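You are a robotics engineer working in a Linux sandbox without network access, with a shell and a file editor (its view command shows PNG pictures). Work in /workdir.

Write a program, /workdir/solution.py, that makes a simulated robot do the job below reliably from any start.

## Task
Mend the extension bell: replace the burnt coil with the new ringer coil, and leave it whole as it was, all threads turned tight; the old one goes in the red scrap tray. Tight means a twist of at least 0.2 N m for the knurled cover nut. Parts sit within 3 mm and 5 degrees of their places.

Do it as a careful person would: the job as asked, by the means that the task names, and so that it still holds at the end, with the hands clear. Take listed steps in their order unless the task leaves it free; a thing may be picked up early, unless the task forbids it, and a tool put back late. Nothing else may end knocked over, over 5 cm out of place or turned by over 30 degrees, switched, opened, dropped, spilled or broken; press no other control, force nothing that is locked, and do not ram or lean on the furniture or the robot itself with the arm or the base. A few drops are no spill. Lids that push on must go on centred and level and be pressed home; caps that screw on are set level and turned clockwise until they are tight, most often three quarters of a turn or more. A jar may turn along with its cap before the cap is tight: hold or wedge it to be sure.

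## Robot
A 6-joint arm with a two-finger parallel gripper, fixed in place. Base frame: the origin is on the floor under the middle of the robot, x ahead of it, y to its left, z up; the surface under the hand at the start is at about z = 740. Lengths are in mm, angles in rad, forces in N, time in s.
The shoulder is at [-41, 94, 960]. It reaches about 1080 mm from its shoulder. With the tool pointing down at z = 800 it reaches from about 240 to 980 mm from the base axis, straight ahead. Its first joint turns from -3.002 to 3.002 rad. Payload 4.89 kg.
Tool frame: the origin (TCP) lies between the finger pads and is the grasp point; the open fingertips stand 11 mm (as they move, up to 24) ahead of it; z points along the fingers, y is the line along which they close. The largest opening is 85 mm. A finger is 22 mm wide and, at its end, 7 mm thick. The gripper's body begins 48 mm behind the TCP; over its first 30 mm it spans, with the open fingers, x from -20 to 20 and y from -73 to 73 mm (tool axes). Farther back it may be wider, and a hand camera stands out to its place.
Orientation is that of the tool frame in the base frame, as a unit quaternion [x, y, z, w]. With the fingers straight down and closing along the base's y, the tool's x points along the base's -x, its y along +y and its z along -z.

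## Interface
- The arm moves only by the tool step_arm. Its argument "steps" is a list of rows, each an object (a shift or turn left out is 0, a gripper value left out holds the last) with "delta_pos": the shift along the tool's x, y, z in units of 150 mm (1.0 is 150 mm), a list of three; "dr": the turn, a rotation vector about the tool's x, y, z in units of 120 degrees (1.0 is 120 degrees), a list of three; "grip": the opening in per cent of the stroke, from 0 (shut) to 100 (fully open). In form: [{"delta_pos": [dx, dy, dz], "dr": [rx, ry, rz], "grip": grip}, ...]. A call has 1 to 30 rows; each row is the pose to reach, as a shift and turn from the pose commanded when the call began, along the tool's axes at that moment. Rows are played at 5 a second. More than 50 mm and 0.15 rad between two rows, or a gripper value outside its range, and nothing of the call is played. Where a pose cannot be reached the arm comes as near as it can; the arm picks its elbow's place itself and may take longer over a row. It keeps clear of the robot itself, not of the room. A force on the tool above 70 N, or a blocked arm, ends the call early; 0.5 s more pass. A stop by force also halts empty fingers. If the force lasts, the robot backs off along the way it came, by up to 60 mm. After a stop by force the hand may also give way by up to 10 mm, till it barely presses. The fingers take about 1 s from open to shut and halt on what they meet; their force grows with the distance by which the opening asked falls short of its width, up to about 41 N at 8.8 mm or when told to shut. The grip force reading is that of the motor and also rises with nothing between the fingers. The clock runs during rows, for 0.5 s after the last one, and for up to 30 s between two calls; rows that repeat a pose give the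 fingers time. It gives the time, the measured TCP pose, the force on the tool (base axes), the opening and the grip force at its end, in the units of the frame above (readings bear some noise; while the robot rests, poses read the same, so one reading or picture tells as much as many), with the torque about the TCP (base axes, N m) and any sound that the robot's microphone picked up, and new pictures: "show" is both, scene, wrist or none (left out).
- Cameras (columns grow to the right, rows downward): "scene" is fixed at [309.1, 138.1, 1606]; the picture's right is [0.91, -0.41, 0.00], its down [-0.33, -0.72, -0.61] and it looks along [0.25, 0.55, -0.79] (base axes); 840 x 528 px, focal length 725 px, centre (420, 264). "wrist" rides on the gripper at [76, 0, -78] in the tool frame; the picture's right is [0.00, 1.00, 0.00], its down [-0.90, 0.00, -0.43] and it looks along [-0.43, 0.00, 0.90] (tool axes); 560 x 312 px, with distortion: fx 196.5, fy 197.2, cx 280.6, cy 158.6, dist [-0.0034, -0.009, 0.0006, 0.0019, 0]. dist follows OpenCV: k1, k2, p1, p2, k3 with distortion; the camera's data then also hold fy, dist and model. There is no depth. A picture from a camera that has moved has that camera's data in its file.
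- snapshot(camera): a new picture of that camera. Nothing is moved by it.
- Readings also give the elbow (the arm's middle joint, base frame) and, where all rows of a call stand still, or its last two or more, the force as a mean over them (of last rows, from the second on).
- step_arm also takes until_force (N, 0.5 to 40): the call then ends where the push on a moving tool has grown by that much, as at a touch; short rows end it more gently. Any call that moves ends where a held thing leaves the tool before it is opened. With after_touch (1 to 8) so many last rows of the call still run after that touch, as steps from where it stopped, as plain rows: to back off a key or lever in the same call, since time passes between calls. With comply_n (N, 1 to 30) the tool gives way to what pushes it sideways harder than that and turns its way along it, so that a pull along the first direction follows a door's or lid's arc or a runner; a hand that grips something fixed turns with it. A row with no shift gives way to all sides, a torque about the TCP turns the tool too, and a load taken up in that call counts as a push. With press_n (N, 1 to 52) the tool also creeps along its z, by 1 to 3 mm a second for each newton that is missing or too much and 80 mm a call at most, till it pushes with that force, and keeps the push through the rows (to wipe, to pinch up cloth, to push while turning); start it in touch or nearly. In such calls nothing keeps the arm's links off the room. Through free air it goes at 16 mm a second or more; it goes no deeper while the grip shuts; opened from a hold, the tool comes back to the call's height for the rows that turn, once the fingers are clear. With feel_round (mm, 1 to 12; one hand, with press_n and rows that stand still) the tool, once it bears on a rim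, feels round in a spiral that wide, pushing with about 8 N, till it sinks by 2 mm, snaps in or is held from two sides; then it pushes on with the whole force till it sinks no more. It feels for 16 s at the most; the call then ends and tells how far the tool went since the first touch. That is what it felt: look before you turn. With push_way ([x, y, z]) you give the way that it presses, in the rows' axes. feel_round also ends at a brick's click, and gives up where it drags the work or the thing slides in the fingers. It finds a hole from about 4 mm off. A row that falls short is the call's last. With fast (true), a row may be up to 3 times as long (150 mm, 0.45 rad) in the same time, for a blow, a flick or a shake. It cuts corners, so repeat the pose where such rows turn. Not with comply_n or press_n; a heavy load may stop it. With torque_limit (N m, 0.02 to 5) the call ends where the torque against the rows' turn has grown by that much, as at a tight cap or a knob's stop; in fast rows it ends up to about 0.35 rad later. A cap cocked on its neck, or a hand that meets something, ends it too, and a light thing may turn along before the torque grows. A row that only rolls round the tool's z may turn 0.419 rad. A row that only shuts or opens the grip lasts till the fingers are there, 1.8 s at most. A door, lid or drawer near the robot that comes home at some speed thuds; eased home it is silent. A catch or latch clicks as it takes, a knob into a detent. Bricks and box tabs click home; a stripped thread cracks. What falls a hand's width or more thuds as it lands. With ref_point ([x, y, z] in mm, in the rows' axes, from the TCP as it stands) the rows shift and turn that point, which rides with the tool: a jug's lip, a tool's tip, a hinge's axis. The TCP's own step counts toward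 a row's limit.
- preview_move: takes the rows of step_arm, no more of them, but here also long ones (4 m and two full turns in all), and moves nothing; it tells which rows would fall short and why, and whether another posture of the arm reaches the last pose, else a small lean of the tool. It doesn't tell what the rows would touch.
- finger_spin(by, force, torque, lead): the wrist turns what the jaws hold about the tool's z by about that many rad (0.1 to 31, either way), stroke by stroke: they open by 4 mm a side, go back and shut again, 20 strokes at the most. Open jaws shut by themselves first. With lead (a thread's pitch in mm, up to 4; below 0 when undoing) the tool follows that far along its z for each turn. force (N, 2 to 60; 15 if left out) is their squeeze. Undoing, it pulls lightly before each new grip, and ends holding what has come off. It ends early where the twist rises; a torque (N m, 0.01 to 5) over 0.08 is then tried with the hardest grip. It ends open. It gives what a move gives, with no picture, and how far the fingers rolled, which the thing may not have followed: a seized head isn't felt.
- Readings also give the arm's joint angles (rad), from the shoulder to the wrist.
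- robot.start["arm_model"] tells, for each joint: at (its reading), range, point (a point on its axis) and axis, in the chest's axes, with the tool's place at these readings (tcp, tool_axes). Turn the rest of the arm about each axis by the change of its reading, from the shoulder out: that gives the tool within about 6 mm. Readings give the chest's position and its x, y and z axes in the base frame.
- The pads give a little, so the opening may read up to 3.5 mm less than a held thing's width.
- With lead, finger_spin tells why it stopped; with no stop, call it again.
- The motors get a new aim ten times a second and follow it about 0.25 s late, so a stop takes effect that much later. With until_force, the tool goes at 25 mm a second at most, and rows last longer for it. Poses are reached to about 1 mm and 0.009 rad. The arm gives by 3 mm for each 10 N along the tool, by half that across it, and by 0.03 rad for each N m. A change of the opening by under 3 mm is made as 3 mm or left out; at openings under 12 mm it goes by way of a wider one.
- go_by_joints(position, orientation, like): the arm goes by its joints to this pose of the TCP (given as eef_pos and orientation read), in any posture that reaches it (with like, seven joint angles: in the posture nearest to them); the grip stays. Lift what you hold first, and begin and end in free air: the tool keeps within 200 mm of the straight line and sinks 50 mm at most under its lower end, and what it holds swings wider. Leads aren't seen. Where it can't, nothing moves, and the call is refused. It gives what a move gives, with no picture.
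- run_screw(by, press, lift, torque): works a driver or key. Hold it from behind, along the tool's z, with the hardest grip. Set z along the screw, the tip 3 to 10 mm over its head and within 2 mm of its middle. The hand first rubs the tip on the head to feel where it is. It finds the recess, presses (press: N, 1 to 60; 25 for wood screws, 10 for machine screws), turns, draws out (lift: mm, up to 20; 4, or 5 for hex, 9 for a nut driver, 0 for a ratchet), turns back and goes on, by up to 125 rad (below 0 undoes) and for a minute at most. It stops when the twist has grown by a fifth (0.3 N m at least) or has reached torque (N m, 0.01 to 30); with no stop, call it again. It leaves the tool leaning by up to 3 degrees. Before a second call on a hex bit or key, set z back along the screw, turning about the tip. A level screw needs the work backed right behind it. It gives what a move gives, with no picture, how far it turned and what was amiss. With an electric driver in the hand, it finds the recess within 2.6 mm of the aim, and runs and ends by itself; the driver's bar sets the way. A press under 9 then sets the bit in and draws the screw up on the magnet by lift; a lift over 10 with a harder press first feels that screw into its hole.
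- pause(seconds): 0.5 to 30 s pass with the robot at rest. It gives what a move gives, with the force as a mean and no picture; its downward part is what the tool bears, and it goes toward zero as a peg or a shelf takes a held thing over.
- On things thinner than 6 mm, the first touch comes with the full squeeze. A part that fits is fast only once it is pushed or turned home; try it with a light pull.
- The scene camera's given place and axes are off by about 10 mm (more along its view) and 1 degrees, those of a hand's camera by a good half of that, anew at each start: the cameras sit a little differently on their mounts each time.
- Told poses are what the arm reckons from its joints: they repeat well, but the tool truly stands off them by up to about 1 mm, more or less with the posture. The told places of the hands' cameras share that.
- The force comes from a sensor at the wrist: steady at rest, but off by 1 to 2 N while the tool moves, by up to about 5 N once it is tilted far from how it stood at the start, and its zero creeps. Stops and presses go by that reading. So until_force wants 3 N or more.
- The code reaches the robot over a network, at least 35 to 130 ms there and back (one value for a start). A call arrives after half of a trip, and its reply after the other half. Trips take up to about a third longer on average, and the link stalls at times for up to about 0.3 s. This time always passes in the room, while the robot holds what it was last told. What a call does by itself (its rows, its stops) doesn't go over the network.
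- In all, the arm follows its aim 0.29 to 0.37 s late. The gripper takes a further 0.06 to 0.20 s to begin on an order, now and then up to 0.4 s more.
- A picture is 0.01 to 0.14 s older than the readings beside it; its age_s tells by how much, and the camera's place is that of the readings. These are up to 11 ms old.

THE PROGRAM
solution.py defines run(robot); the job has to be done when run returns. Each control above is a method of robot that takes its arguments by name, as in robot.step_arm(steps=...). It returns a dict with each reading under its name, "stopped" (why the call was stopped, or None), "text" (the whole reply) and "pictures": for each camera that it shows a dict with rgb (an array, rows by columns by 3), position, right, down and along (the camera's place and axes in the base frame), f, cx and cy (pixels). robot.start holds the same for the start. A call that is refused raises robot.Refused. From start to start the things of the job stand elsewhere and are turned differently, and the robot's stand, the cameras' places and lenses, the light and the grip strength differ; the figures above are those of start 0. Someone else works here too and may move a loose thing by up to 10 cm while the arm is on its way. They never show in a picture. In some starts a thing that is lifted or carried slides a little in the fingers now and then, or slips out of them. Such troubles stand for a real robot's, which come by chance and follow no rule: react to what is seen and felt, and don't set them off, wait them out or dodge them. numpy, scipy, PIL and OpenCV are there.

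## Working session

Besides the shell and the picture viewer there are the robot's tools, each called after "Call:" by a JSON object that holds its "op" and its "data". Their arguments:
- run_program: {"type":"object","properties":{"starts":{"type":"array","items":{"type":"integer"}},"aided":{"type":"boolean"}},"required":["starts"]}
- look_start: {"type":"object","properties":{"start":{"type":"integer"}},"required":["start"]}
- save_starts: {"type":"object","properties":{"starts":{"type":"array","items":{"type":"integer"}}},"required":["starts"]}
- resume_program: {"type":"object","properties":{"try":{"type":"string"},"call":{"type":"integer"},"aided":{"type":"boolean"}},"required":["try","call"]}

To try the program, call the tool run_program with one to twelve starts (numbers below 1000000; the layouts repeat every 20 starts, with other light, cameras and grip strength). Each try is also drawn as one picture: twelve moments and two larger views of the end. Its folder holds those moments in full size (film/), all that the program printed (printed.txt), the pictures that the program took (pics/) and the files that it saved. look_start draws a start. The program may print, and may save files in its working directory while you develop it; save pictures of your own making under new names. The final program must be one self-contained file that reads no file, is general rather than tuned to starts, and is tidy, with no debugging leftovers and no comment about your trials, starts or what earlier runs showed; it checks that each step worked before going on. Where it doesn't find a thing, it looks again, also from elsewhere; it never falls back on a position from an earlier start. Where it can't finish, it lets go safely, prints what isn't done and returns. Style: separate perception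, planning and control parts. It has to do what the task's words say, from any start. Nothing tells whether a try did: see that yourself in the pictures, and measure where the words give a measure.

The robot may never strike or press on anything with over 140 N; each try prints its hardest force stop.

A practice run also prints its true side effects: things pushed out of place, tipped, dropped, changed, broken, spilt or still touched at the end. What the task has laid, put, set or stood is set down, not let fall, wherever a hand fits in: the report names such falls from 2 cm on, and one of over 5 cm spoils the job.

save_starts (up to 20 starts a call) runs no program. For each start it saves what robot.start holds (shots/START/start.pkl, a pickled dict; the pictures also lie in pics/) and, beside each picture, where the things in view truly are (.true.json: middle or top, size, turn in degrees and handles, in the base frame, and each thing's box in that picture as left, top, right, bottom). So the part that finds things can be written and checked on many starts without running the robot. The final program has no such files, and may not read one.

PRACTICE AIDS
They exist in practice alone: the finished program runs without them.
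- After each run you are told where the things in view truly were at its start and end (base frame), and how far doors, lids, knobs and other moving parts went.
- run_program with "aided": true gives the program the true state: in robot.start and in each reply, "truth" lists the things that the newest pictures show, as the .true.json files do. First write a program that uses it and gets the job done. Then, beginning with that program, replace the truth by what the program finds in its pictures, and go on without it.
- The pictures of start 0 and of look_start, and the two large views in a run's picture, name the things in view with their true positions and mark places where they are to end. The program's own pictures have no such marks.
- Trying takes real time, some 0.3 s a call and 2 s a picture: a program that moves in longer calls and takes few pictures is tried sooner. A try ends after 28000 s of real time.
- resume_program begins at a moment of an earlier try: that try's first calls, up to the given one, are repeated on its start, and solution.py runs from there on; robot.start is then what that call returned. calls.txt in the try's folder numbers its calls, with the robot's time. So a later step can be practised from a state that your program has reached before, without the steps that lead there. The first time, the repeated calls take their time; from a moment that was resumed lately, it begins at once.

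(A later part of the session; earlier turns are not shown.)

```bash
cd /workdir && cat src/c_percept.py
```

```text
# ----------------------------------------------------------------------------------------------
# Perception
# ----------------------------------------------------------------------------------------------

# Leeways along and about x, y and z.
RESTING = (5, 5, 0.3, 0.004, 0.004, 0.06)
SEATED = (2, 2, 0.3, 0.004, 0.004, 0.035)
HELD = (1.5, 0.3, 0.6, 0.004, 0.015, 0.004)
SLID = (4, 0.3, 4, 0.004, 0.1, 0.004)
RECOGNISED = 0.5


def fingertip(opening):
    """How far the fingertips stand ahead of the TCP at this opening."""
    return float(np.interp(opening, (0, 26, 41, 47, 60, 72, 85), (23.9, 23.5, 22.4, 21.3, 19, 15.8, 11)))


def finger_blocks(opening):
    """Corners of convex blocks, in the tool frame, that enclose the fingers and the palm."""
    tip, inner = fingertip(opening), opening / 2
    blocks = [grid((-20, 20), (-45, 45), (-70, -52))]
    for side in (-1, 1):
        pad = np.vstack([grid((-12, 12), (inner, inner + 9), (tip + 1,)),
                         grid((-12, 12), (inner, inner + 16), (tip - 39,))])
        link = np.vstack([grid((-15, 15), (inner + 1, inner + 21), (tip - 39,)),
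                          grid((-15, 15), (inner + 37,), (tip - 56,)), grid((-20, 20), (7, 55), (-66,))])
        blocks += [pad * (1, side, 1), link * (1, side, 1)]
    return blocks


class Mount:
    """How a camera truly sits, relative to its told place."""

    def __init__(self):
        self.error = np.eye(4)


class View:
    """One picture, free of lens distortion, with its camera's place."""

    def __init__(self, picture, mount):
        self.mount = mount
        axes = np.column_stack([picture["right"], picture["down"], picture["along"]])
        self.told = make_pose(picture["position"], Rotation.from_matrix(axes).as_matrix())
        self.lens = np.array([[picture["f"], 0, picture["cx"]],
                              [0, picture.get("fy", picture["f"]), picture["cy"]], [0, 0, 1]])
        rgb = np.asarray(picture["rgb"], np.float32)
        distortion = np.asarray(picture.get("dist", np.zeros(5)), float)
        maps = cv2.initUndistortRectifyMap(self.lens, distortion, None, self.lens, rgb.shape[1::-1], cv2.CV_32FC1)
        rgb = cv2.remap(rgb, *maps, cv2.INTER_CUBIC, borderMode=cv2.BORDER_REPLICATE).clip(0, 255)
        self.rgb = cv2.GaussianBlur(rgb, (0, 0), 0.7)
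        logs = np.log(self.rgb + 4)
        colour = np.dstack([logs[..., 0] - logs[..., 1], logs[..., 2] - logs[..., 1], logs[..., 1]])
        woody = cv2.inRange(colour, (0.05, -0.5, 3.9), (0.4, -0.12, 5.5)) > 0
        self.colour = colour - np.median(colour[woody] if woody.any() else colour.reshape(-1, 3), axis=0)
        self.clear = np.zeros(rgb.shape[:2], np.float32)
        self.clear[3:-3, 3:-3] = 1
        self._likeness = {}

    @property
    def pose(self):
        return self.told @ self.mount.error

    def project(self, points, poses=np.eye(4)):
        """Pixels of the points as placed by the pose, or by each pose."""
        matrix = self.lens @ (inverse(self.pose) @ poses)[..., :3, :]
        image = np.float32(points) @ np.float32(np.swapaxes(matrix[..., :3], -1, -2))
        image += np.float32(matrix[..., None, :, 3])
        return np.where(image[..., 2:] > 5, image[..., :2] / np.maximum(image[..., 2:], 5), np.float32(-99))

    def hide(self, points, margin=1):
        """Leaves the convex hull of the points out of all measurements."""
        hull = cv2.convexHull(self.project(points).clip(-3000, 3000).round().astype(np.int32))
        cv2.fillConvexPoly(self.clear, hull, 0)
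        cv2.polylines(self.clear, [hull], True, 0, 2 * margin)

    def likeness(self, material):
        """Per pixel, from 0 to 1, how well its colour fits the material."""
        if material not in self._likeness:
            low, high = np.float32(MATERIALS[material])
            excess = (self.colour - self.colour.clip(low, high)) / COLOUR_BLUR
            self._likeness[material] = np.exp(-0.5 * (excess ** 2).sum(-1))
        return self._likeness[material]


def sample(image, pixels):
    """The image's values at the pixels (rows x columns x 2); 0 outside it."""
    return cv2.remap(image, np.ascontiguousarray(pixels, np.float32), None, cv2.INTER_LINEAR)


def facing(shape, poses, view):
    """The poses, with round things turned toward the camera, and the camera's place in their frames."""
    eye = np.einsum("...ji,...j->...i", poses[..., :3, :3], origin(view.pose) - origin(poses))
    if not shape.is_round:
        return poses, eye
    spin = flat_pose(np.zeros(3), np.arctan2(eye[..., 1], eye[..., 0]))
    return poses @ spin, np.stack([np.hypot(eye[..., 0], eye[..., 1]), 0 * eye[..., 0], eye[..., 2]], -1)


def faces_eye(points, normals, eye):
    """Cosine of the angle between each normal and the way to the eye."""
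    return (eye @ normals.T - (points * normals).sum(1)) / np.linalg.norm(eye, axis=-1, keepdims=True)


def edge_pixels(shape, poses, eye, view):
    """Per pose and edge sample: its pixel, the normal that points off its face, whether it is
    in sight, and whether it lies on the outline. A crease belongs to the face that looks higher."""
    point, tangent, face, inward, neighbour = shape.edges.transpose(1, 0, 2)
    pixels = view.project(point, poses)
    normal = unit(view.project(point + tangent, poses) - pixels)[..., ::-1] * np.float32([1, -1])
    normal *= -np.sign(((view.project(point + inward, poses) - pixels) * normal).sum(-1, keepdims=True))
    outline = faces_eye(point, neighbour, eye) < 0.02
    higher = poses[..., 2, :3] @ (face - neighbour).T >= 0
    in_sight = (faces_eye(point, face, eye) > 0.05) & (outline | higher) & (sample(view.clear, pixels) > 0.99)
    return pixels, normal, in_sight, outline


def contrast(a, b):
    return np.linalg.norm(a - b, axis=-1) / (0.25 * (a + b).sum(-1) + 25)


def match_edges(shape, pose, view, reach):
    """Seeks each edge sample within reach pixels across its edge.

    Returns the matched samples' base frame points, their found pixels, normals and weights.
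    """
    poses, eye = facing(shape, pose[None], view)
    pixels, normal, in_sight, outline = (a[0] for a in edge_pixels(shape, poses, eye, view))
    steps = np.arange(-reach - 2.5, reach + 2.6, 0.5, dtype=np.float32)
    lines = pixels[:, None] + steps[:, None] * normal[:, None]
    rgb, like = sample(view.rgb, lines), sample(view.likeness(shape.material), lines)
    slope = np.linalg.norm(rgb[:, 2:] - rgb[:, :-2], axis=-1)
    before, here, after = slope[:, 3:-5], slope[:, 4:-4], slope[:, 5:-3]
    inside, outside = like[:, :-10], like[:, 10:]
    if shape is PLATE:
        trust = inside * sample(view.likeness("wood"), lines)[:, 10:] * outline[:, None]
    else:
        trust = (0.15 + 0.85 * inside) * (1 - 0.6 * outside * outline[:, None])
    trust *= np.minimum(contrast(rgb[:, :-10], rgb[:, 10:]) / 0.15, 1)
    trust *= (here >= before) & (here >= after) & (sample(view.clear, lines)[:, 5:-5] > 0.99)
    best = np.argmax(trust * np.sqrt(here) * np.exp(-0.7 * (steps[5:-5] / reach) ** 2), axis=1)
    pick = np.arange(len(best)), best
    bend = np.minimum(before[pick] - 2 * here[pick] + after[pick], -1e-6)
    offset = steps[5:-5][best] + 0.25 * (before[pick] - after[pick]) / bend
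    keep = in_sight & (trust[pick] > 0.05)
    found = pixels + offset[:, None] * normal
    return place(poses[0], shape.edges[keep, 0]), found[keep], normal[keep], trust[pick][keep]


def edge_errors(views, matches, motion):
    """Weighted distances in pixels from the matched points, moved by motion, to their edges."""
    return np.concatenate([((view.project(points, motion) - found) * normal).sum(1) * np.sqrt(weight)
                           for view, (points, found, normal, weight) in zip(views, matches)])


def solve(errors, start, reach):
    """The parameters, in units of their leeway, that make the errors least."""
    def residuals(x):
        return np.concatenate([errors(x) / 0.4, x])

    def jacobian(x):
        steps = 0.02 * np.eye(len(x))
        return np.column_stack([(residuals(x + step) - residuals(x - step)) / 0.04 for step in steps])

    def loss(squares):
        scale = np.full(len(squares), (0.6 * reach) ** 2)
        scale[-len(start):] = 1e9
        ratio = 1 + squares / scale
        return np.array([scale * np.log(ratio), 1 / ratio, 0 * ratio])

    return least_squares(residuals, start, jacobian, loss=loss, max_nfev=6).x


def refine(shape, pose, views, leeway, axes=np.eye(3), reaches=(6, 4, 2, 2)):
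    """Fits the pose to the edges. leeway: how far it may shift along and turn about the axes."""
    def moved(x):
        change = x * leeway
        return nudged(pose, np.concatenate([axes @ change[:3], axes @ change[3:]]))

    x = np.zeros(6)
    for reach in reaches:
        matches = [match_edges(shape, moved(x), view, reach) for view in views]
        back = inverse(moved(x))
        x = solve(lambda trial: edge_errors(views, matches, moved(trial) @ back), x, reach)
    return moved(x)


def calibrate(bell, views):
    """Fits the hand camera's mount and the bell's pose together to the outline of the plate."""
    mount = views[0].mount

    def moved(x):
        mount.error = nudged(np.eye(4), x[:6] * (6, 6, 10, 0.012, 0.012, 0.012))
        return nudged(bell, (10 * x[6], 10 * x[7], 0, 0, 0, 0.1 * x[8]))

    x = np.zeros(9)
    for reach in (16, 12, 8, 5, 3, 2, 2):
        pose = moved(x)
        matches = [match_edges(PLATE, pose, view, reach) for view in views]
        x = solve(lambda trial: edge_errors(views, matches, moved(trial) @ inverse(pose)), x, reach)
    return moved(x)


def outline_support(bell, views):
    """How many samples of the plate's outline the views bear out to within a pixel."""
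    matches = [match_edges(PLATE, bell, view, 2) for view in views]
    near = [np.abs(((view.project(points) - found) * normal).sum(1)) < 1
            for view, (points, found, normal, _) in zip(views, matches)]
    return int(sum(weight[ok].sum() for (*_, weight), ok in zip(matches, near)))


def score(shape, poses, views, gap=1.5):
    """For each pose, from 0 to 1, how well the views show the thing there."""
    total, weights = 0, 1e-6
    for view in views:
        turned, eye = facing(shape, poses, view)
        like = view.likeness(shape.material)
        point, normal = shape.skin.transpose(1, 0, 2)
        pixels = view.project(point, turned)
        area = faces_eye(point, normal, eye).clip(0) * (0.2 + (turned[:, 2, :3] @ normal.T).clip(0))
        seen = area * sample(view.clear, pixels)
        skin = (seen * sample(like, pixels)).sum(1) / (seen.sum(1) + 1e-6)
        pixels, across, in_sight, outline = edge_pixels(shape, turned, eye, view)
        inner, outer = pixels - gap * across, pixels + gap * across
        edge = np.minimum(contrast(sample(view.rgb, inner), sample(view.rgb, outer)) / 0.2, 1)
        edge *= (0.3 + 0.7 * sample(like, inner)) * (1 - 0.6 * sample(like, outer) * outline)
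        edge = (edge * in_sight).sum(1) / (in_sight.sum(1) + 3)
        weight = (seen.sum(1) / (area.sum(1) + 1e-6)) ** 2
        total, weights = total + weight * (0.3 * skin + 0.7 * edge), weights + weight
    return total / np.maximum(weights, min(0.4 * len(views), 1.2))


def pattern_score(pattern, poses, views):
    """For each pose, from 0 to 1, how well the views show the pattern's colours there."""
    result = 1.0
    for material, points in pattern.items():
        shown, seen = 0, 0
        for view in views:
            pixels = view.project(points, poses)
            clear = sample(view.clear, pixels)
            shown, seen = shown + (clear * sample(view.likeness(material), pixels)).sum(1), seen + clear.sum(1)
        result = result * shown / np.maximum(seen, 0.5 * len(points))
    return result ** (1 / len(pattern))


def in_batches(mark, poses, *arguments):
    return np.concatenate([mark(poses[i:i + 2000], *arguments) for i in range(0, len(poses), 2000)])


def climb(mark, seeds, leeway, axes=np.eye(3), keep=8, rounds=7):
    """Improves the best seeds by random trials. mark(poses, gap) rates poses, more sharply for a
    smaller gap. Returns the surviving poses and their marks, the best first."""
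    random = np.random.default_rng(0)
    order = np.argsort(-in_batches(mark, seeds, 3.0))
    cells = [tuple(cell) for cell in np.round(origin(seeds[order[:40 * keep]]) / 15)]
    crowding = np.array([cells[:i].count(cell) for i, cell in enumerate(cells)])
    poses = seeds[order[np.flatnonzero(crowding < 8)[:keep]]]
    for step, gap in enumerate(np.linspace(3, 1.5, rounds)):
        changes = random.normal(size=(len(poses), 24, 6)) * leeway * 0.7 ** step
        changes[:, 0] = 0
        trials = nudged(poses[:, None], changes @ np.kron(np.eye(2), axes.T))
        marks = in_batches(mark, trials.reshape(-1, 4, 4), gap).reshape(len(poses), -1)
        order = np.argsort(-marks.max(1))[:max(4, int(0.7 * len(poses)))]
        poses, marks = trials[order, marks.argmax(1)[order]], marks.max(1)[order]
    return poses, marks


def showing(views, material, points):
    """For each point, the share of the views that show the material at or near it."""
    shown, seen = 0, 0
    for view in views:
        pixels = view.project(points)
        columns, rows = np.round(pixels).astype(int).clip(0, np.array(view.clear.shape[::-1]) - 1).T
        clear = view.clear[rows, columns]
        shown = shown + clear * cv2.dilate(cv2.blur(view.likeness(material), (3, 3)), np.ones((7, 7)))[rows, columns]
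        seen = seen + clear
    return shown / np.maximum(seen, 1)


def square_about(centre, reach, pitch, height=TABLE):
    return grid(spread(2 * reach, pitch) + centre[0], spread(2 * reach, pitch) + centre[1], (height,))


def seek_pattern(pattern, views, centre, reach):
    """The likeliest pose of the pattern on the table near the centre, and its score."""
    material, marks = next(iter(pattern.items()))
    points = square_about(centre, reach, 10)
    points = points[np.argsort(-showing(views, material, points + marks[0, 2] * Z))[:1500]]
    seeds = flat_pose(points[:, None], np.arange(0, 2 * math.pi, math.pi / 12)).reshape(-1, 4, 4)
    poses, scores = climb(lambda trials, _: pattern_score(pattern, trials, views), seeds,
                          np.array([8, 8, 0, 0, 0, 0.12]), keep=30)
    return poses[0], float(scores[0])


def same_spin(shape, pose, like):
    """A round thing's spin cannot be seen, so it keeps that of the other pose."""
    if not shape.is_round:
        return pose
    return make_pose(origin(pose), swing(like[:3, 2], pose[:3, 2]) @ like[:3, :3])


def locate(shape, guess, views, leeway, axes=np.eye(3)):
    """The thing's pose within about the leeway of the guess, and its score."""
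    leeway = np.array(leeway, float)
    wide = leeway * (leeway > (1, 1, 1, 0.03, 0.03, 0.03))
    changes = np.random.default_rng(0).uniform(-1.5, 1.5, (300, 6)) * wide
    changes[0] = 0
    seeds = nudged(guess, changes @ np.kron(np.eye(2), axes.T))
    poses, _ = climb(lambda trials, gap: score(shape, trials, views, gap), seeds, 0.4 * wide, axes, 4, 5)
    pose = same_spin(shape, refine(shape, poses[0], views, leeway, axes, (3, 2, 2)), guess)
    return pose, float(score(shape, pose[None], views)[0])


def seek_standing(shape, views, supports):
    """Searches for a round thing that stands on one of the support points. Returns its pose and score."""
    likely = supports[np.argsort(-showing(views, shape.material, supports + shape.size[2] * Z))[:1500]]
    poses, _ = climb(lambda trials, gap: score(shape, trials, views, gap), make_pose(likely + shape.size[2] / 2 * Z),
                     np.array([4, 4, 0, 0, 0, 0]), keep=30)
    return locate(shape, poses[0], views, RESTING)


def resting_axes(shape):
    """Orientations in which the thing can rest on a level top, and the height of its middle in each."""
    upright, on_side, on_end = np.eye(3), turn(math.pi / 2 * X), turn(math.pi / 2 * Y)
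    if shape.is_round:
        ways = [(upright, 2, 1), (on_side, 1, 8)]
    else:
        ways = [(upright, 2, 18), (on_side, 1, 18)] + [(on_end, 0, 9)] * (shape is COVER)
    return [(turn(k * math.pi / count * Z) @ axes, shape.size[up] / 2) for axes, up, count in ways for k in range(count)]


def seek(shape, views, supports, guesses, is_allowed):
    """Searches for a thing lying anyhow on one of the support points, or near one of the guesses.

    Returns its pose and its score.
    """
    seeds = [np.reshape(guesses, (-1, 4, 4))]
    for height, ways in itertools.groupby(resting_axes(shape), key=lambda way: way[1]):
        shown = showing(views, shape.material, supports + 2 * height * Z)
        likely = supports[np.argsort(-shown)[:min(900, max(50, np.sum(shown > 0.4)))]]
        seeds += [make_pose(likely + height * Z, axes) for axes, _ in ways]
    seeds = np.concatenate(seeds)

    def mark(poses, gap):
        return score(shape, poses, views, gap) * is_allowed(origin(poses))

    leeway = np.array([4, 4, 4, 0.16, 0.16, 0.12])
    poses, _ = climb(mark, seeds, leeway, keep=70, rounds=9)
    poses = np.array([refine(shape, pose, views, leeway, reaches=(3, 2)) for pose in poses[:3]])
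    marks = mark(poses, 1.5)
    return poses[marks.argmax()], float(marks.max())


def cover_face(pose, normal, views):
    """How striped and how dark a long face of the cover looks: each from -1 to 1, 0 if unseen."""
    across = np.cross(normal, X)
    points = np.array([24.5 * normal + u * X + v * across for v in (-8, 0, 8) for u in spread(56, 2)])
    striped, dark, weights = 0.0, 0.0, 0.15
    for view in views:
        weight = unit(origin(view.pose) - place(pose, [24.5 * normal])[0]) @ pose[:3, :3] @ normal - 0.15
        pixels = view.project(points, pose).reshape(3, -1, 2)
        if weight > 0 and sample(view.clear, pixels).mean() > 0.95:
            light = sample(view.colour, pixels)[..., 2]
            ripple = np.abs(light - ndimage.uniform_filter1d(light, 4, axis=1)).mean()
            striped += weight * np.clip(ripple / 0.05 - 1, -1, 1)
            dark += weight * np.clip((-0.55 - np.percentile(light, 75)) / 0.2, -1, 1)
            weights += weight
    return np.array([striped, dark]) / weights


def settled(shape, pose, views):
    """The pose laid exactly on the table, if it nearly rests there."""
    rest = levelled(shape, pose)
    rest = shifted(rest, (TABLE - lowest(shape, rest)) * Z)
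    change = difference(pose, rest)
    if abs(change[2]) > 4 or np.linalg.norm(change[3:]) > 0.2:
        return pose
    rest, mark = locate(shape, rest, views, RESTING)
    return rest if mark > score(shape, pose[None], views)[0] - 0.04 else pose


def right_way_up(shape, pose, views):
    """Settles what the outline leaves open: which of the thing's like faces is its top."""
    if shape is not COVER:
        return pose if pose[2, 2] >= 0 else pose @ make_pose(axes=turn(math.pi * X))
    (striped, dark) = np.array([cover_face(pose, turn(k * math.pi / 2 * X) @ Z, views) for k in range(4)]).T

    def evidence(top):
        bottom, sides = (top + 2) % 4, [(top + 1) % 4, (top + 3) % 4]
        return striped[sides].sum() - striped[top] - striped[bottom] + 2 * dark[bottom] - dark.sum()

    return pose @ make_pose(axes=turn(max(range(4), key=evidence) * math.pi / 2 * X))


def chart(views, points):
    """For each point of the table's plane (rows x columns x 3): whether it is bare table, and
    whether something stands there or hides it."""
    seen, wood, floor = np.zeros((3,) + points.shape[:2])
    for view in views:
        pixels = view.project(points.reshape(-1, 3)).reshape(points.shape[:2] + (2,))
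        clear, colour = sample(view.clear, pixels), sample(view.colour, pixels)
        seen += clear
        wood += clear * sample(view.likeness("wood"), pixels)
        floor += clear * ((colour[..., 1] < -0.1) & (colour[..., 0] < 0.2))
    return wood > 0.5 * seen - 0.1 * np.sign(seen - 0.5), wood + floor < 0.5 * seen - 0.1
```

```bash
cd /workdir && cat src/d_plan.py
```

```text
# ----------------------------------------------------------------------------------------------
# Planning
# ----------------------------------------------------------------------------------------------

class Site:
    """What is known of the table and the things on it, with maps in cells of 2 mm."""
    CELL, CELLS = 2.0, 700

    def __init__(self):
        self.bell = self.tray = None
        self.corner = np.zeros(2)
        self.bare = np.zeros((self.CELLS, self.CELLS), bool)
        self.foreign = np.zeros(self.bare.shape, np.float32)
        self.nut = Part("cover nut", NUT, STUD + 70 * Z, bite=13)
        self.cover = Part("coil cover", COVER, STUD + 37.5 * Z, bite=21)
        self.yoke = Part("yoke bar", YOKE, STUD + 52.5 * Z, bite=6.5)
        self.parts = [self.nut, self.cover, self.yoke]

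    def seat_of(self, part):
        return self.bell @ make_pose(part.seat)

    def pose_of(self, part):
        return self.seat_of(part) if part.pose is None else part.pose

    def cells(self, points):
        return np.round((points[..., :2] - self.corner) / self.CELL).astype(np.int32).clip(0, self.CELLS - 1)

    def read(self, raster, points):
        cells = self.cells(points)
        return raster[cells[..., 1], cells[..., 0]]

    def footprint(self, points):
        mask = np.zeros(self.bare.shape, np.uint8)
        return cv2.fillConvexPoly(mask, cv2.convexHull(self.cells(points)), 1) > 0

    def widened(self, raster, margin):
        size = 2 * round(margin / self.CELL) + 1
        return cv2.dilate(np.float32(raster), cv2.getStructuringElement(cv2.MORPH_ELLIPSE, (size, size)))

    def room(self, mask):
        """For each cell, the distance to the nearest one outside the mask."""
        return cv2.distanceTransform(np.uint8(mask), cv2.DIST_L2, 5) * self.CELL

    def survey(self, views):
        """Maps the bare table. Whatever is there besides the known things is taken to rise steeply
        from its border."""
        self.corner = origin(self.bell)[:2] - self.CELL * self.CELLS / 2
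        steps = np.arange(self.CELLS) * self.CELL
        points = grid(steps + self.corner[0], steps + self.corner[1], (TABLE,)).reshape(self.CELLS, self.CELLS, 3)
        known = self.blocks() + ([] if self.tray is None else [place(self.tray, TRAY_RIM)])
        for view, block in itertools.product(views, known):
            view.hide(np.vstack([block, block * (1, 1, 0) + TABLE * Z]), 3)
        bare, taken = chart(views, points.transpose(1, 0, 2))
        bare |= self.widened(np.any([self.footprint(block) for block in known], axis=0), 25) > 0
        taken = self.room(self.widened(self.room(taken) > 5, 45)) > 40
        self.bare = (self.room(self.widened(bare, 5)) > 5) & ~taken
        self.foreign = np.float32(np.minimum(2 * self.room(taken) + 10, 280) * taken)

    def blocks(self, without=None):
        """The bell and its parts, as points whose hull is filled up to their height."""
        parts = [part for part in self.parts if part is not without and not part.lost]
        return ([place(self.bell, block) for block in BELL_BLOCKS]
                + [place(self.pose_of(part), part.shape.corners) for part in parts])

    def heights(self, without=None):
        """Height above the table of the highest thing in each cell."""
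        heights = self.foreign.copy()
        if self.bell is None:
            return heights
        if self.tray is not None:
            heights[self.footprint(place(self.tray, TRAY_RIM))] = TRAY_RIM[0, 2]
            heights[self.footprint(place(self.tray, TRAY_RIM * 0.88))] = TRAY_FLOOR
        for block in self.blocks(without):
            np.maximum(heights, block[:, 2].max() - TABLE, out=heights, where=self.footprint(block))
        return heights

    def open_table(self, reach):
        """Points of the table round the bell where nothing tall is known to stand."""
        points = square_about(origin(self.bell), reach, 4)
        return points[(self.read(self.foreign, points) < 90) & (self.read(self.heights() - self.foreign, points) < 5)]

    def supports(self, centre, reach, part):
        """Points near the centre on which the part may have come to rest."""
        points = square_about(centre, reach, 5)
        heights = self.heights(part) * (self.foreign == 0)
        low, high = (self.read(raster, points) for raster in (-self.widened(-heights, 8), self.widened(heights, 8)))
        uneven = high - low > 8
        return np.vstack([points + low[:, None] * Z, points[uneven] + np.minimum(high, low + 16)[uneven, None] * Z])

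    def is_vacant(self, points, part):
        """False where the middle of another part lies."""
        others = [origin(self.pose_of(other)) for other in self.parts if other is not part and not other.lost]
        return np.linalg.norm(points[:, None] - np.array(others), axis=-1).min(1) > 9


class Kinematics:
    """The arm's joints, from the model that the robot gives of itself."""
    ELBOW, WRIST_BEND, ROLL = 2, 4, 5

    def __init__(self, start):
        model = start["arm_model"]
        self.moving = np.flatnonzero(np.any(model["axis"], axis=1))
        chest = make_pose(start["chest position"], np.transpose(start["chest axes"]))
        self.axes = unit(np.array(model["axis"])[self.moving] @ chest[:3, :3].T)
        self.points = place(chest, np.array(model["point"])[self.moving])
        self.home = chest @ make_pose(model["tcp"], Rotation.from_matrix(np.transpose(model["tool_axes"])).as_matrix())
        self.rest = np.array(model["at"])[self.moving]
        self.limits = np.array(model["range"])[self.moving] + (0.12, -0.12)
        self.limits[self.ELBOW, 0] = 0.33
        self.limits[self.WRIST_BEND] = self.rest[self.WRIST_BEND] + np.array([-1.1, 1.1])

    def outward(self, point):
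        """The level direction from the arm's foot to the point."""
        return unit((point - self.points[0]) * (1, 1, 0))

    def bearing(self, point):
        return math.atan2(*self.outward(point)[1::-1])

    def forward(self, joints):
        """The tool's pose, and each joint's point and axis."""
        motion, points, axes = np.eye(4), [], []
        for point, axis, rotation in zip(self.points, self.axes, turn(self.axes * (joints - self.rest)[:, None])):
            points.append(motion[:3, :3] @ point + motion[:3, 3])
            axes.append(motion[:3, :3] @ axis)
            motion = motion @ make_pose(point - rotation @ point, rotation)
        return motion @ self.home, np.array(points), np.array(axes)

    def solve(self, goal):
        """Joint angles, well within their ranges, that reach the goal in the usual posture, or None."""
        joints = self.rest.copy()
        slew = wrapped(self.bearing(origin(goal)) - self.bearing(origin(self.home)))
        upright = make_pose(axes=swing(goal[:3, 2], -Z) @ goal[:3, :3])
        joints[0] += slew
        joints[self.ROLL] += slew - heading_of(upright) + heading_of(self.home)
        for _ in range(25):
            pose, points, axes = self.forward(joints)
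            error = difference(pose, goal) * (1, 1, 1, 300, 300, 300)
            if np.linalg.norm(error) < 1:
                joints[self.ROLL] = wrapped(joints[self.ROLL])
                return joints if np.all((joints > self.limits[:, 0]) & (joints < self.limits[:, 1])) else None
            jacobian = np.hstack([np.cross(axes, origin(pose) - points), 300 * axes]).T
            step = np.linalg.solve(jacobian.T @ jacobian + 100 * np.eye(6), jacobian.T @ error)
            joints += step / max(1, np.abs(step).max() / 0.5)
            joints[self.ELBOW] = max(joints[self.ELBOW], 0.2)
        return None


def hand_points(*openings):
    """Points on the outside of the hand and its camera, in the tool frame."""
    points = [grid((-24, 0, 24), (-45, 0, 45), (-46,)), circle(50, 12, -78 * Z), circle(55, 12, -150 * Z),
              grid((55, 80, 105), (-30, 0, 30), (-58,)), grid((112,), (-30, 0, 30), (-75, -110))]
    for opening, side in itertools.product(openings, (-1, 1)):
        tip, inner = fingertip(opening), opening / 2
        finger = [grid((-11, -4, 4, 11), (inner, inner + 7), (tip,)),
                  grid((-11, 0, 11), (inner, inner + 12), (tip - 18,)),
                  grid((-14, 0, 14), (inner, inner + 21), (tip - 39,)),
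                  grid((-20, 0, 20), (inner + 33,), (tip - 58,))]
        points.append(np.vstack(finger) * (1, side, 1))
    return np.vstack(points)


def surface_points(shape):
    return np.vstack([shape.corners, shape.skin[:, 0], shape.edges[:, 0]])


def backed(tool, length):
    """The tool's pose drawn back along its fingers."""
    return shifted(tool, -length * tool[:3, 2])


@dataclass(eq=False)
class Grasp:
    in_hand: np.ndarray  # the part's pose in the tool frame
    up: np.ndarray       # the direction of its highest face, in the tool frame
    width: float
    opening: float
    cost: float
    square: bool         # straight from above, at its middle


def closing_directions(shape, pose):
    if not shape.is_round:
        axes = [axis for axis, size in zip(pose[:3, :3].T, shape.size) if size <= 80]
    elif abs(pose[2, 2]) > 0.7:
        axes = list(circle(1, 24)[:12] @ pose[:3, :3].T)
    else:
        axes = [unit(np.cross(pose[:3, 2], Z)), pose[:3, 2]]
    return [side * axis for axis in axes for side in (-1, 1) if abs(axis[2]) < 0.7]


def grasps(part, pose, pitches):
    """Ways to take the part. A pitched hand takes it by the upper edge toward which it leans back."""
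    shape = part.shape
    up = upward(shape, pose)
    for closing in closing_directions(shape, pose):
        if abs(closing @ up) > 0.5:
            continue
        along = np.cross(closing, up)
        across = shape.is_round or abs(closing @ pose[:3, 0]) < 0.5
        top, half_length, width = extent(shape, pose, up), extent(shape, pose, along), 2 * extent(shape, pose, closing)
        for pitch, slide, shallow, gap in itertools.product(pitches, (0, -1, 1), (0, 2.5), (16, 7)):
            ahead = -math.cos(pitch) * up - math.sin(pitch) * along
            if pitch:
                tips = max(top - 14, 0) * up + math.copysign(max(half_length - 14, 0), pitch) * along
                tips = tips + min(6, (top - 11 * abs(math.sin(pitch)) - 1.5) / math.cos(pitch)) * ahead
            else:
                tips = (top - min(part.bite, 2 * top - 2.5)) * up
            tips = tips + slide * max(5, 0.4 * half_length) * along - shallow * ahead
            axes = np.column_stack([np.cross(closing, ahead), closing, ahead])
            tool = make_pose(origin(pose) + tips - fingertip(width) * ahead, axes)
            cost = pitch ** 2 + abs(slide) + 0.2 * shallow + 0.3 * (gap < 10) + 2 * (width > 70)
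            square = across and not pitch and not slide
            yield Grasp(inverse(tool) @ pose, up @ axes, width, min(width + gap, 85), cost, square)


def turns_to_upright(shape, up):
    """Quarter turns in the jaws that right a part whose own direction up points upward."""
    if shape is COVER:
        return 0 if up[2] > 0.7 else 1 if abs(up[0]) > 0.7 else 2
    return 0 if abs(up[2]) > 0.7 else 1


def set_down_pose(shape, in_hand, up, heading, point):
    """The tool's pose that stands the held thing on the point, with its direction up upward."""
    axes = pointing_down(heading) @ swing(up, -Z) @ in_hand[:3, :3]
    return make_pose(point + extent(shape, make_pose(axes=axes), Z) * Z, axes) @ inverse(in_hand)


class Planner:
    """Chooses viewpoints, grasps, places to set things down and the ways between them."""
    PITCHES = tuple(np.radians([0, 12, -12, 24, -24, 35, -35, 45, -45, 55, -55]))

    def __init__(self, site, kinematics):
        self.site, self.kinematics = site, kinematics

    def terrain(self, without, margin):
        return self.site.widened(self.site.heights(without), margin)

    def clearance(self, terrain, poses, points):
        points = place(poses, points)
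        return (points[..., 2] - TABLE - self.site.read(terrain, points)).min(-1)

    def posture(self, terrain, tool):
        """Joint angles for the pose, if it is in reach with the wrist clear of the terrain."""
        joints = self.kinematics.solve(tool)
        if joints is None:
            return None
        wrist = np.vstack([circle(45, 6, point - 65 * Z) for point in self.kinematics.forward(joints)[1][3:5]])
        return joints if self.clearance(terrain, np.eye(4), wrist) > 5 else None

    def workable(self, terrain, tool, rise=45):
        return all(self.posture(terrain, pose) is not None for pose in (tool, shifted(tool, rise * Z)))

    def roll_at(self, tool):
        """How far the last joint is from the middle of its range when the tool points down like this."""
        return abs(wrapped(self.kinematics.bearing(origin(tool)) + math.pi - 0.15 - heading_of(tool)))

    def viewpoint(self, target, roll, height, offset=(0, 0), without=None):
        """A pose, as near as may be over the target, from which to look at it; None if there is none."""
        terrain, hand = self.terrain(without, 15), hand_points(85)
        axes = pointing_down(self.kinematics.bearing(target) + math.pi + roll)
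        over = np.array([*target[:2], TABLE + height]) + axes[:, :2] @ offset
        for back, rise in sorted(itertools.product(range(0, 260, 20), range(0, 100, 20)), key=sum):
            tool = make_pose(over - back * self.kinematics.outward(target) + rise * Z, axes)
            if self.clearance(terrain, tool, hand) > 20 and self.posture(terrain, tool) is not None:
                return tool
        return None

    def route(self, start, joints, goal, points, without, margin):
        """Poses from above the start to above the goal that keep the points just clear of the terrain."""
        final = self.kinematics.solve(goal)
        lean = Rotation.from_matrix(swing(start[:3, 2], goal[:3, 2])).as_rotvec()
        roll = heading_of(make_pose(axes=(turn(lean) @ start[:3, :3]).T @ goal[:3, :3]))
        if final is not None:
            change = final - joints
            roll += 2 * math.pi * round((change[Kinematics.ROLL] - change[0] - roll) / (2 * math.pi))
        count = math.ceil(max(distance(start, goal) / 22, (np.linalg.norm(lean) + abs(roll)) / 0.13, 1))
        share = np.linspace(0, 1, count + 1)[:, None]
        poses = make_pose(origin(start) + share * (origin(goal) - origin(start)),
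                          turn(share * lean) @ start[:3, :3] @ turn(share * roll * Z))
        needed = poses[:, 2, 3] + margin - self.clearance(self.terrain(without, 12), poses, points)
        needed = np.maximum(ndimage.maximum_filter1d(needed, 3), poses[:, 2, 3])
        steps = np.arange(count + 1)
        poses[:, 2, 3] = (needed - 20 * np.abs(steps[:, None] - steps)).max(1)
        return poses

    def clear_grasps(self, part, pose, pitches, terrain):
        """The grasps whose hand keeps off the terrain, with the tool's pose for each."""
        hands = {}
        for grasp in grasps(part, pose, pitches):
            key = round(grasp.width), round(grasp.opening)
            if key not in hands:
                hands[key] = hand_points(*key)
            tool = pose @ inverse(grasp.in_hand)
            if self.clearance(terrain, tool, hands[key]) > 0.8:
                yield grasp, tool

    def square_grasp(self, part, pose=None, upright=True):
        """The best grasp from straight above, of an upright part if that is asked; None if there is none."""
        pose = self.site.pose_of(part) if pose is None else pose
        if upright and turns_to_upright(part.shape, pose[2, :3]):
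            return None
        terrain, wide = self.terrain(part, 2), self.terrain(part, 20)
        options = [(grasp, tool) for grasp, tool in self.clear_grasps(part, pose, (0,), terrain) if grasp.square]

        def cost(option):
            grasp, tool = option
            cramped = self.clearance(wide, tool, hand_points(grasp.opening)) < 0.5
            return grasp.cost + 0.1 * self.roll_at(tool) + 0.25 * cramped

        return next((grasp for grasp, tool in sorted(options, key=cost) if self.workable(terrain, tool)), None)

    def free_spots(self, part, near, room):
        """Points of bare table near a place that have about that much room round them, the best first."""
        site = self.site
        points = square_about(origin(site.bell), 450, 10)
        free = site.read(site.room(site.bare & (site.heights(part) == 0)), points)
        inland = site.read(site.room(ndimage.binary_fill_holes(site.bare)), points)
        radius = np.linalg.norm((points - self.kinematics.points[0])[:, :2], axis=1)
        past_gongs = place(inverse(site.bell), points)[:, 1] + 20
        cost = (np.linalg.norm((points - near)[:, :2], axis=1) + 6 * (room - free).clip(0) + 2 * (110 - inland).clip(0)
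                + 0.5 * past_gongs.clip(0) + (radius - 790).clip(0) + 2 * (380 - radius).clip(0))
        cost[free < max(part.shape.size) / 2 + 12] = np.inf
        for _ in range(6):
            if np.isfinite(cost.min()):
                best = points[cost.argmin()]
                yield best
                cost[np.linalg.norm(points - best, axis=1) < 50] = np.inf

    def set_downs(self, part, in_hand, up, opening, points, heading):
        """Workable tool poses that stand the held part on one of the points, turned as little as may be
        from the heading. Where the fingers would meet the table first, the part stays a little above it."""
        terrain = self.terrain(part, 5)
        hand = hand_points(2 * extent(part.shape, in_hand, Y), opening)
        for point, change in itertools.product(points, sorted(np.radians(np.arange(-150, 181, 30)), key=abs)):
            tool = set_down_pose(part.shape, in_hand, up, heading + change, point)
            short = max(0, 1 - self.clearance(terrain, tool, hand))
            if short < (9 if part.shape in (NUT, YOKE) else 2) and self.workable(terrain, tool):
                yield shifted(tool, short * Z)

    def regrasps(self, part, pose, terrain):
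        """Grasps with the direction to turn upward, those first that bring the part nearest to upright."""
        options = []
        for grasp, tool in self.clear_grasps(part, pose, self.PITCHES, terrain):
            for quarter in (0, -1, 1):
                up = turn(quarter * math.pi / 2 * Y) @ grasp.up
                lean = math.acos(np.clip(-up[2], -1, 1))
                if lean < 1.17:
                    left = turns_to_upright(part.shape, up @ grasp.in_hand[:3, :3])
                    cost = 10 * left + grasp.cost + lean ** 2 + 0.02 * self.roll_at(tool)
                    options.append((cost, left, grasp, tool, up))
        return [option[1:] for option in sorted(options, key=lambda option: option[0])]

    def can_go_on(self, part, pose, terrain):
        """Whether a part set down like this can be taken for fitting, or be turned further."""
        left = turns_to_upright(part.shape, pose[2, :3])
        if not left:
            return self.square_grasp(part, pose) is not None
        better = [tool for after, _, tool, _ in self.regrasps(part, pose, terrain) if after < left]
        return any(self.workable(terrain, tool) for tool in better[:16])

    def regrasp(self, part):
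        """A grasp, and the tool's pose that then sets the part down where and how it is easier to take."""
        pose, terrain = self.site.pose_of(part), self.terrain(part, 2)
        spots = list(self.free_spots(part, origin(pose), 115))[:3]
        tried = set()
        for _, grasp, tool, up in self.regrasps(part, pose, terrain):
            key = tuple(np.round(np.concatenate([tool[:3, 1:3].ravel(), up]), 1))
            if key not in tried and self.workable(terrain, tool):
                for goal in self.set_downs(part, grasp.in_hand, up, grasp.opening, spots, heading_of(tool)):
                    rest = goal @ grasp.in_hand
                    if self.can_go_on(part, shifted(rest, (TABLE - lowest(part.shape, rest)) * Z), terrain):
                        return grasp, goal, up
            tried.add(key)
        raise Trouble(f"there is no way to take the {part.name} where it lies")

    def fitting_pose(self, part, in_hand, heading):
        """The tool's pose that has the held part on its seat."""
        axes = levelled(part.shape, make_pose(axes=pointing_down(heading) @ in_hand[:3, :3]))[:3, :3]
        return make_pose(origin(self.site.seat_of(part)), axes) @ inverse(in_hand)

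    def fitting_turn(self, part, in_hand):
        """0 or pi: the tool's heading relative to the bell's. The parts go back the way round they
        were; over a coil, the camera stays above the plate."""
        if part.shape is COIL:
            first = math.pi * (part.seat[0] > 0)
        elif part.shape is NUT:
            over = make_pose(origin(self.site.bell), pointing_down(heading_of(self.site.bell)))
            first = math.pi * (self.roll_at(over) > math.pi / 2)
        else:
            first = math.pi * (in_hand[0, 0] < 0)
        terrain = self.terrain(part, 2)
        for half_turn in (first, math.pi - first):
            if self.workable(terrain, self.fitting_pose(part, in_hand, heading_of(self.site.bell) + half_turn), 70):
                return half_turn
        raise Trouble("the bell is out of reach")
```

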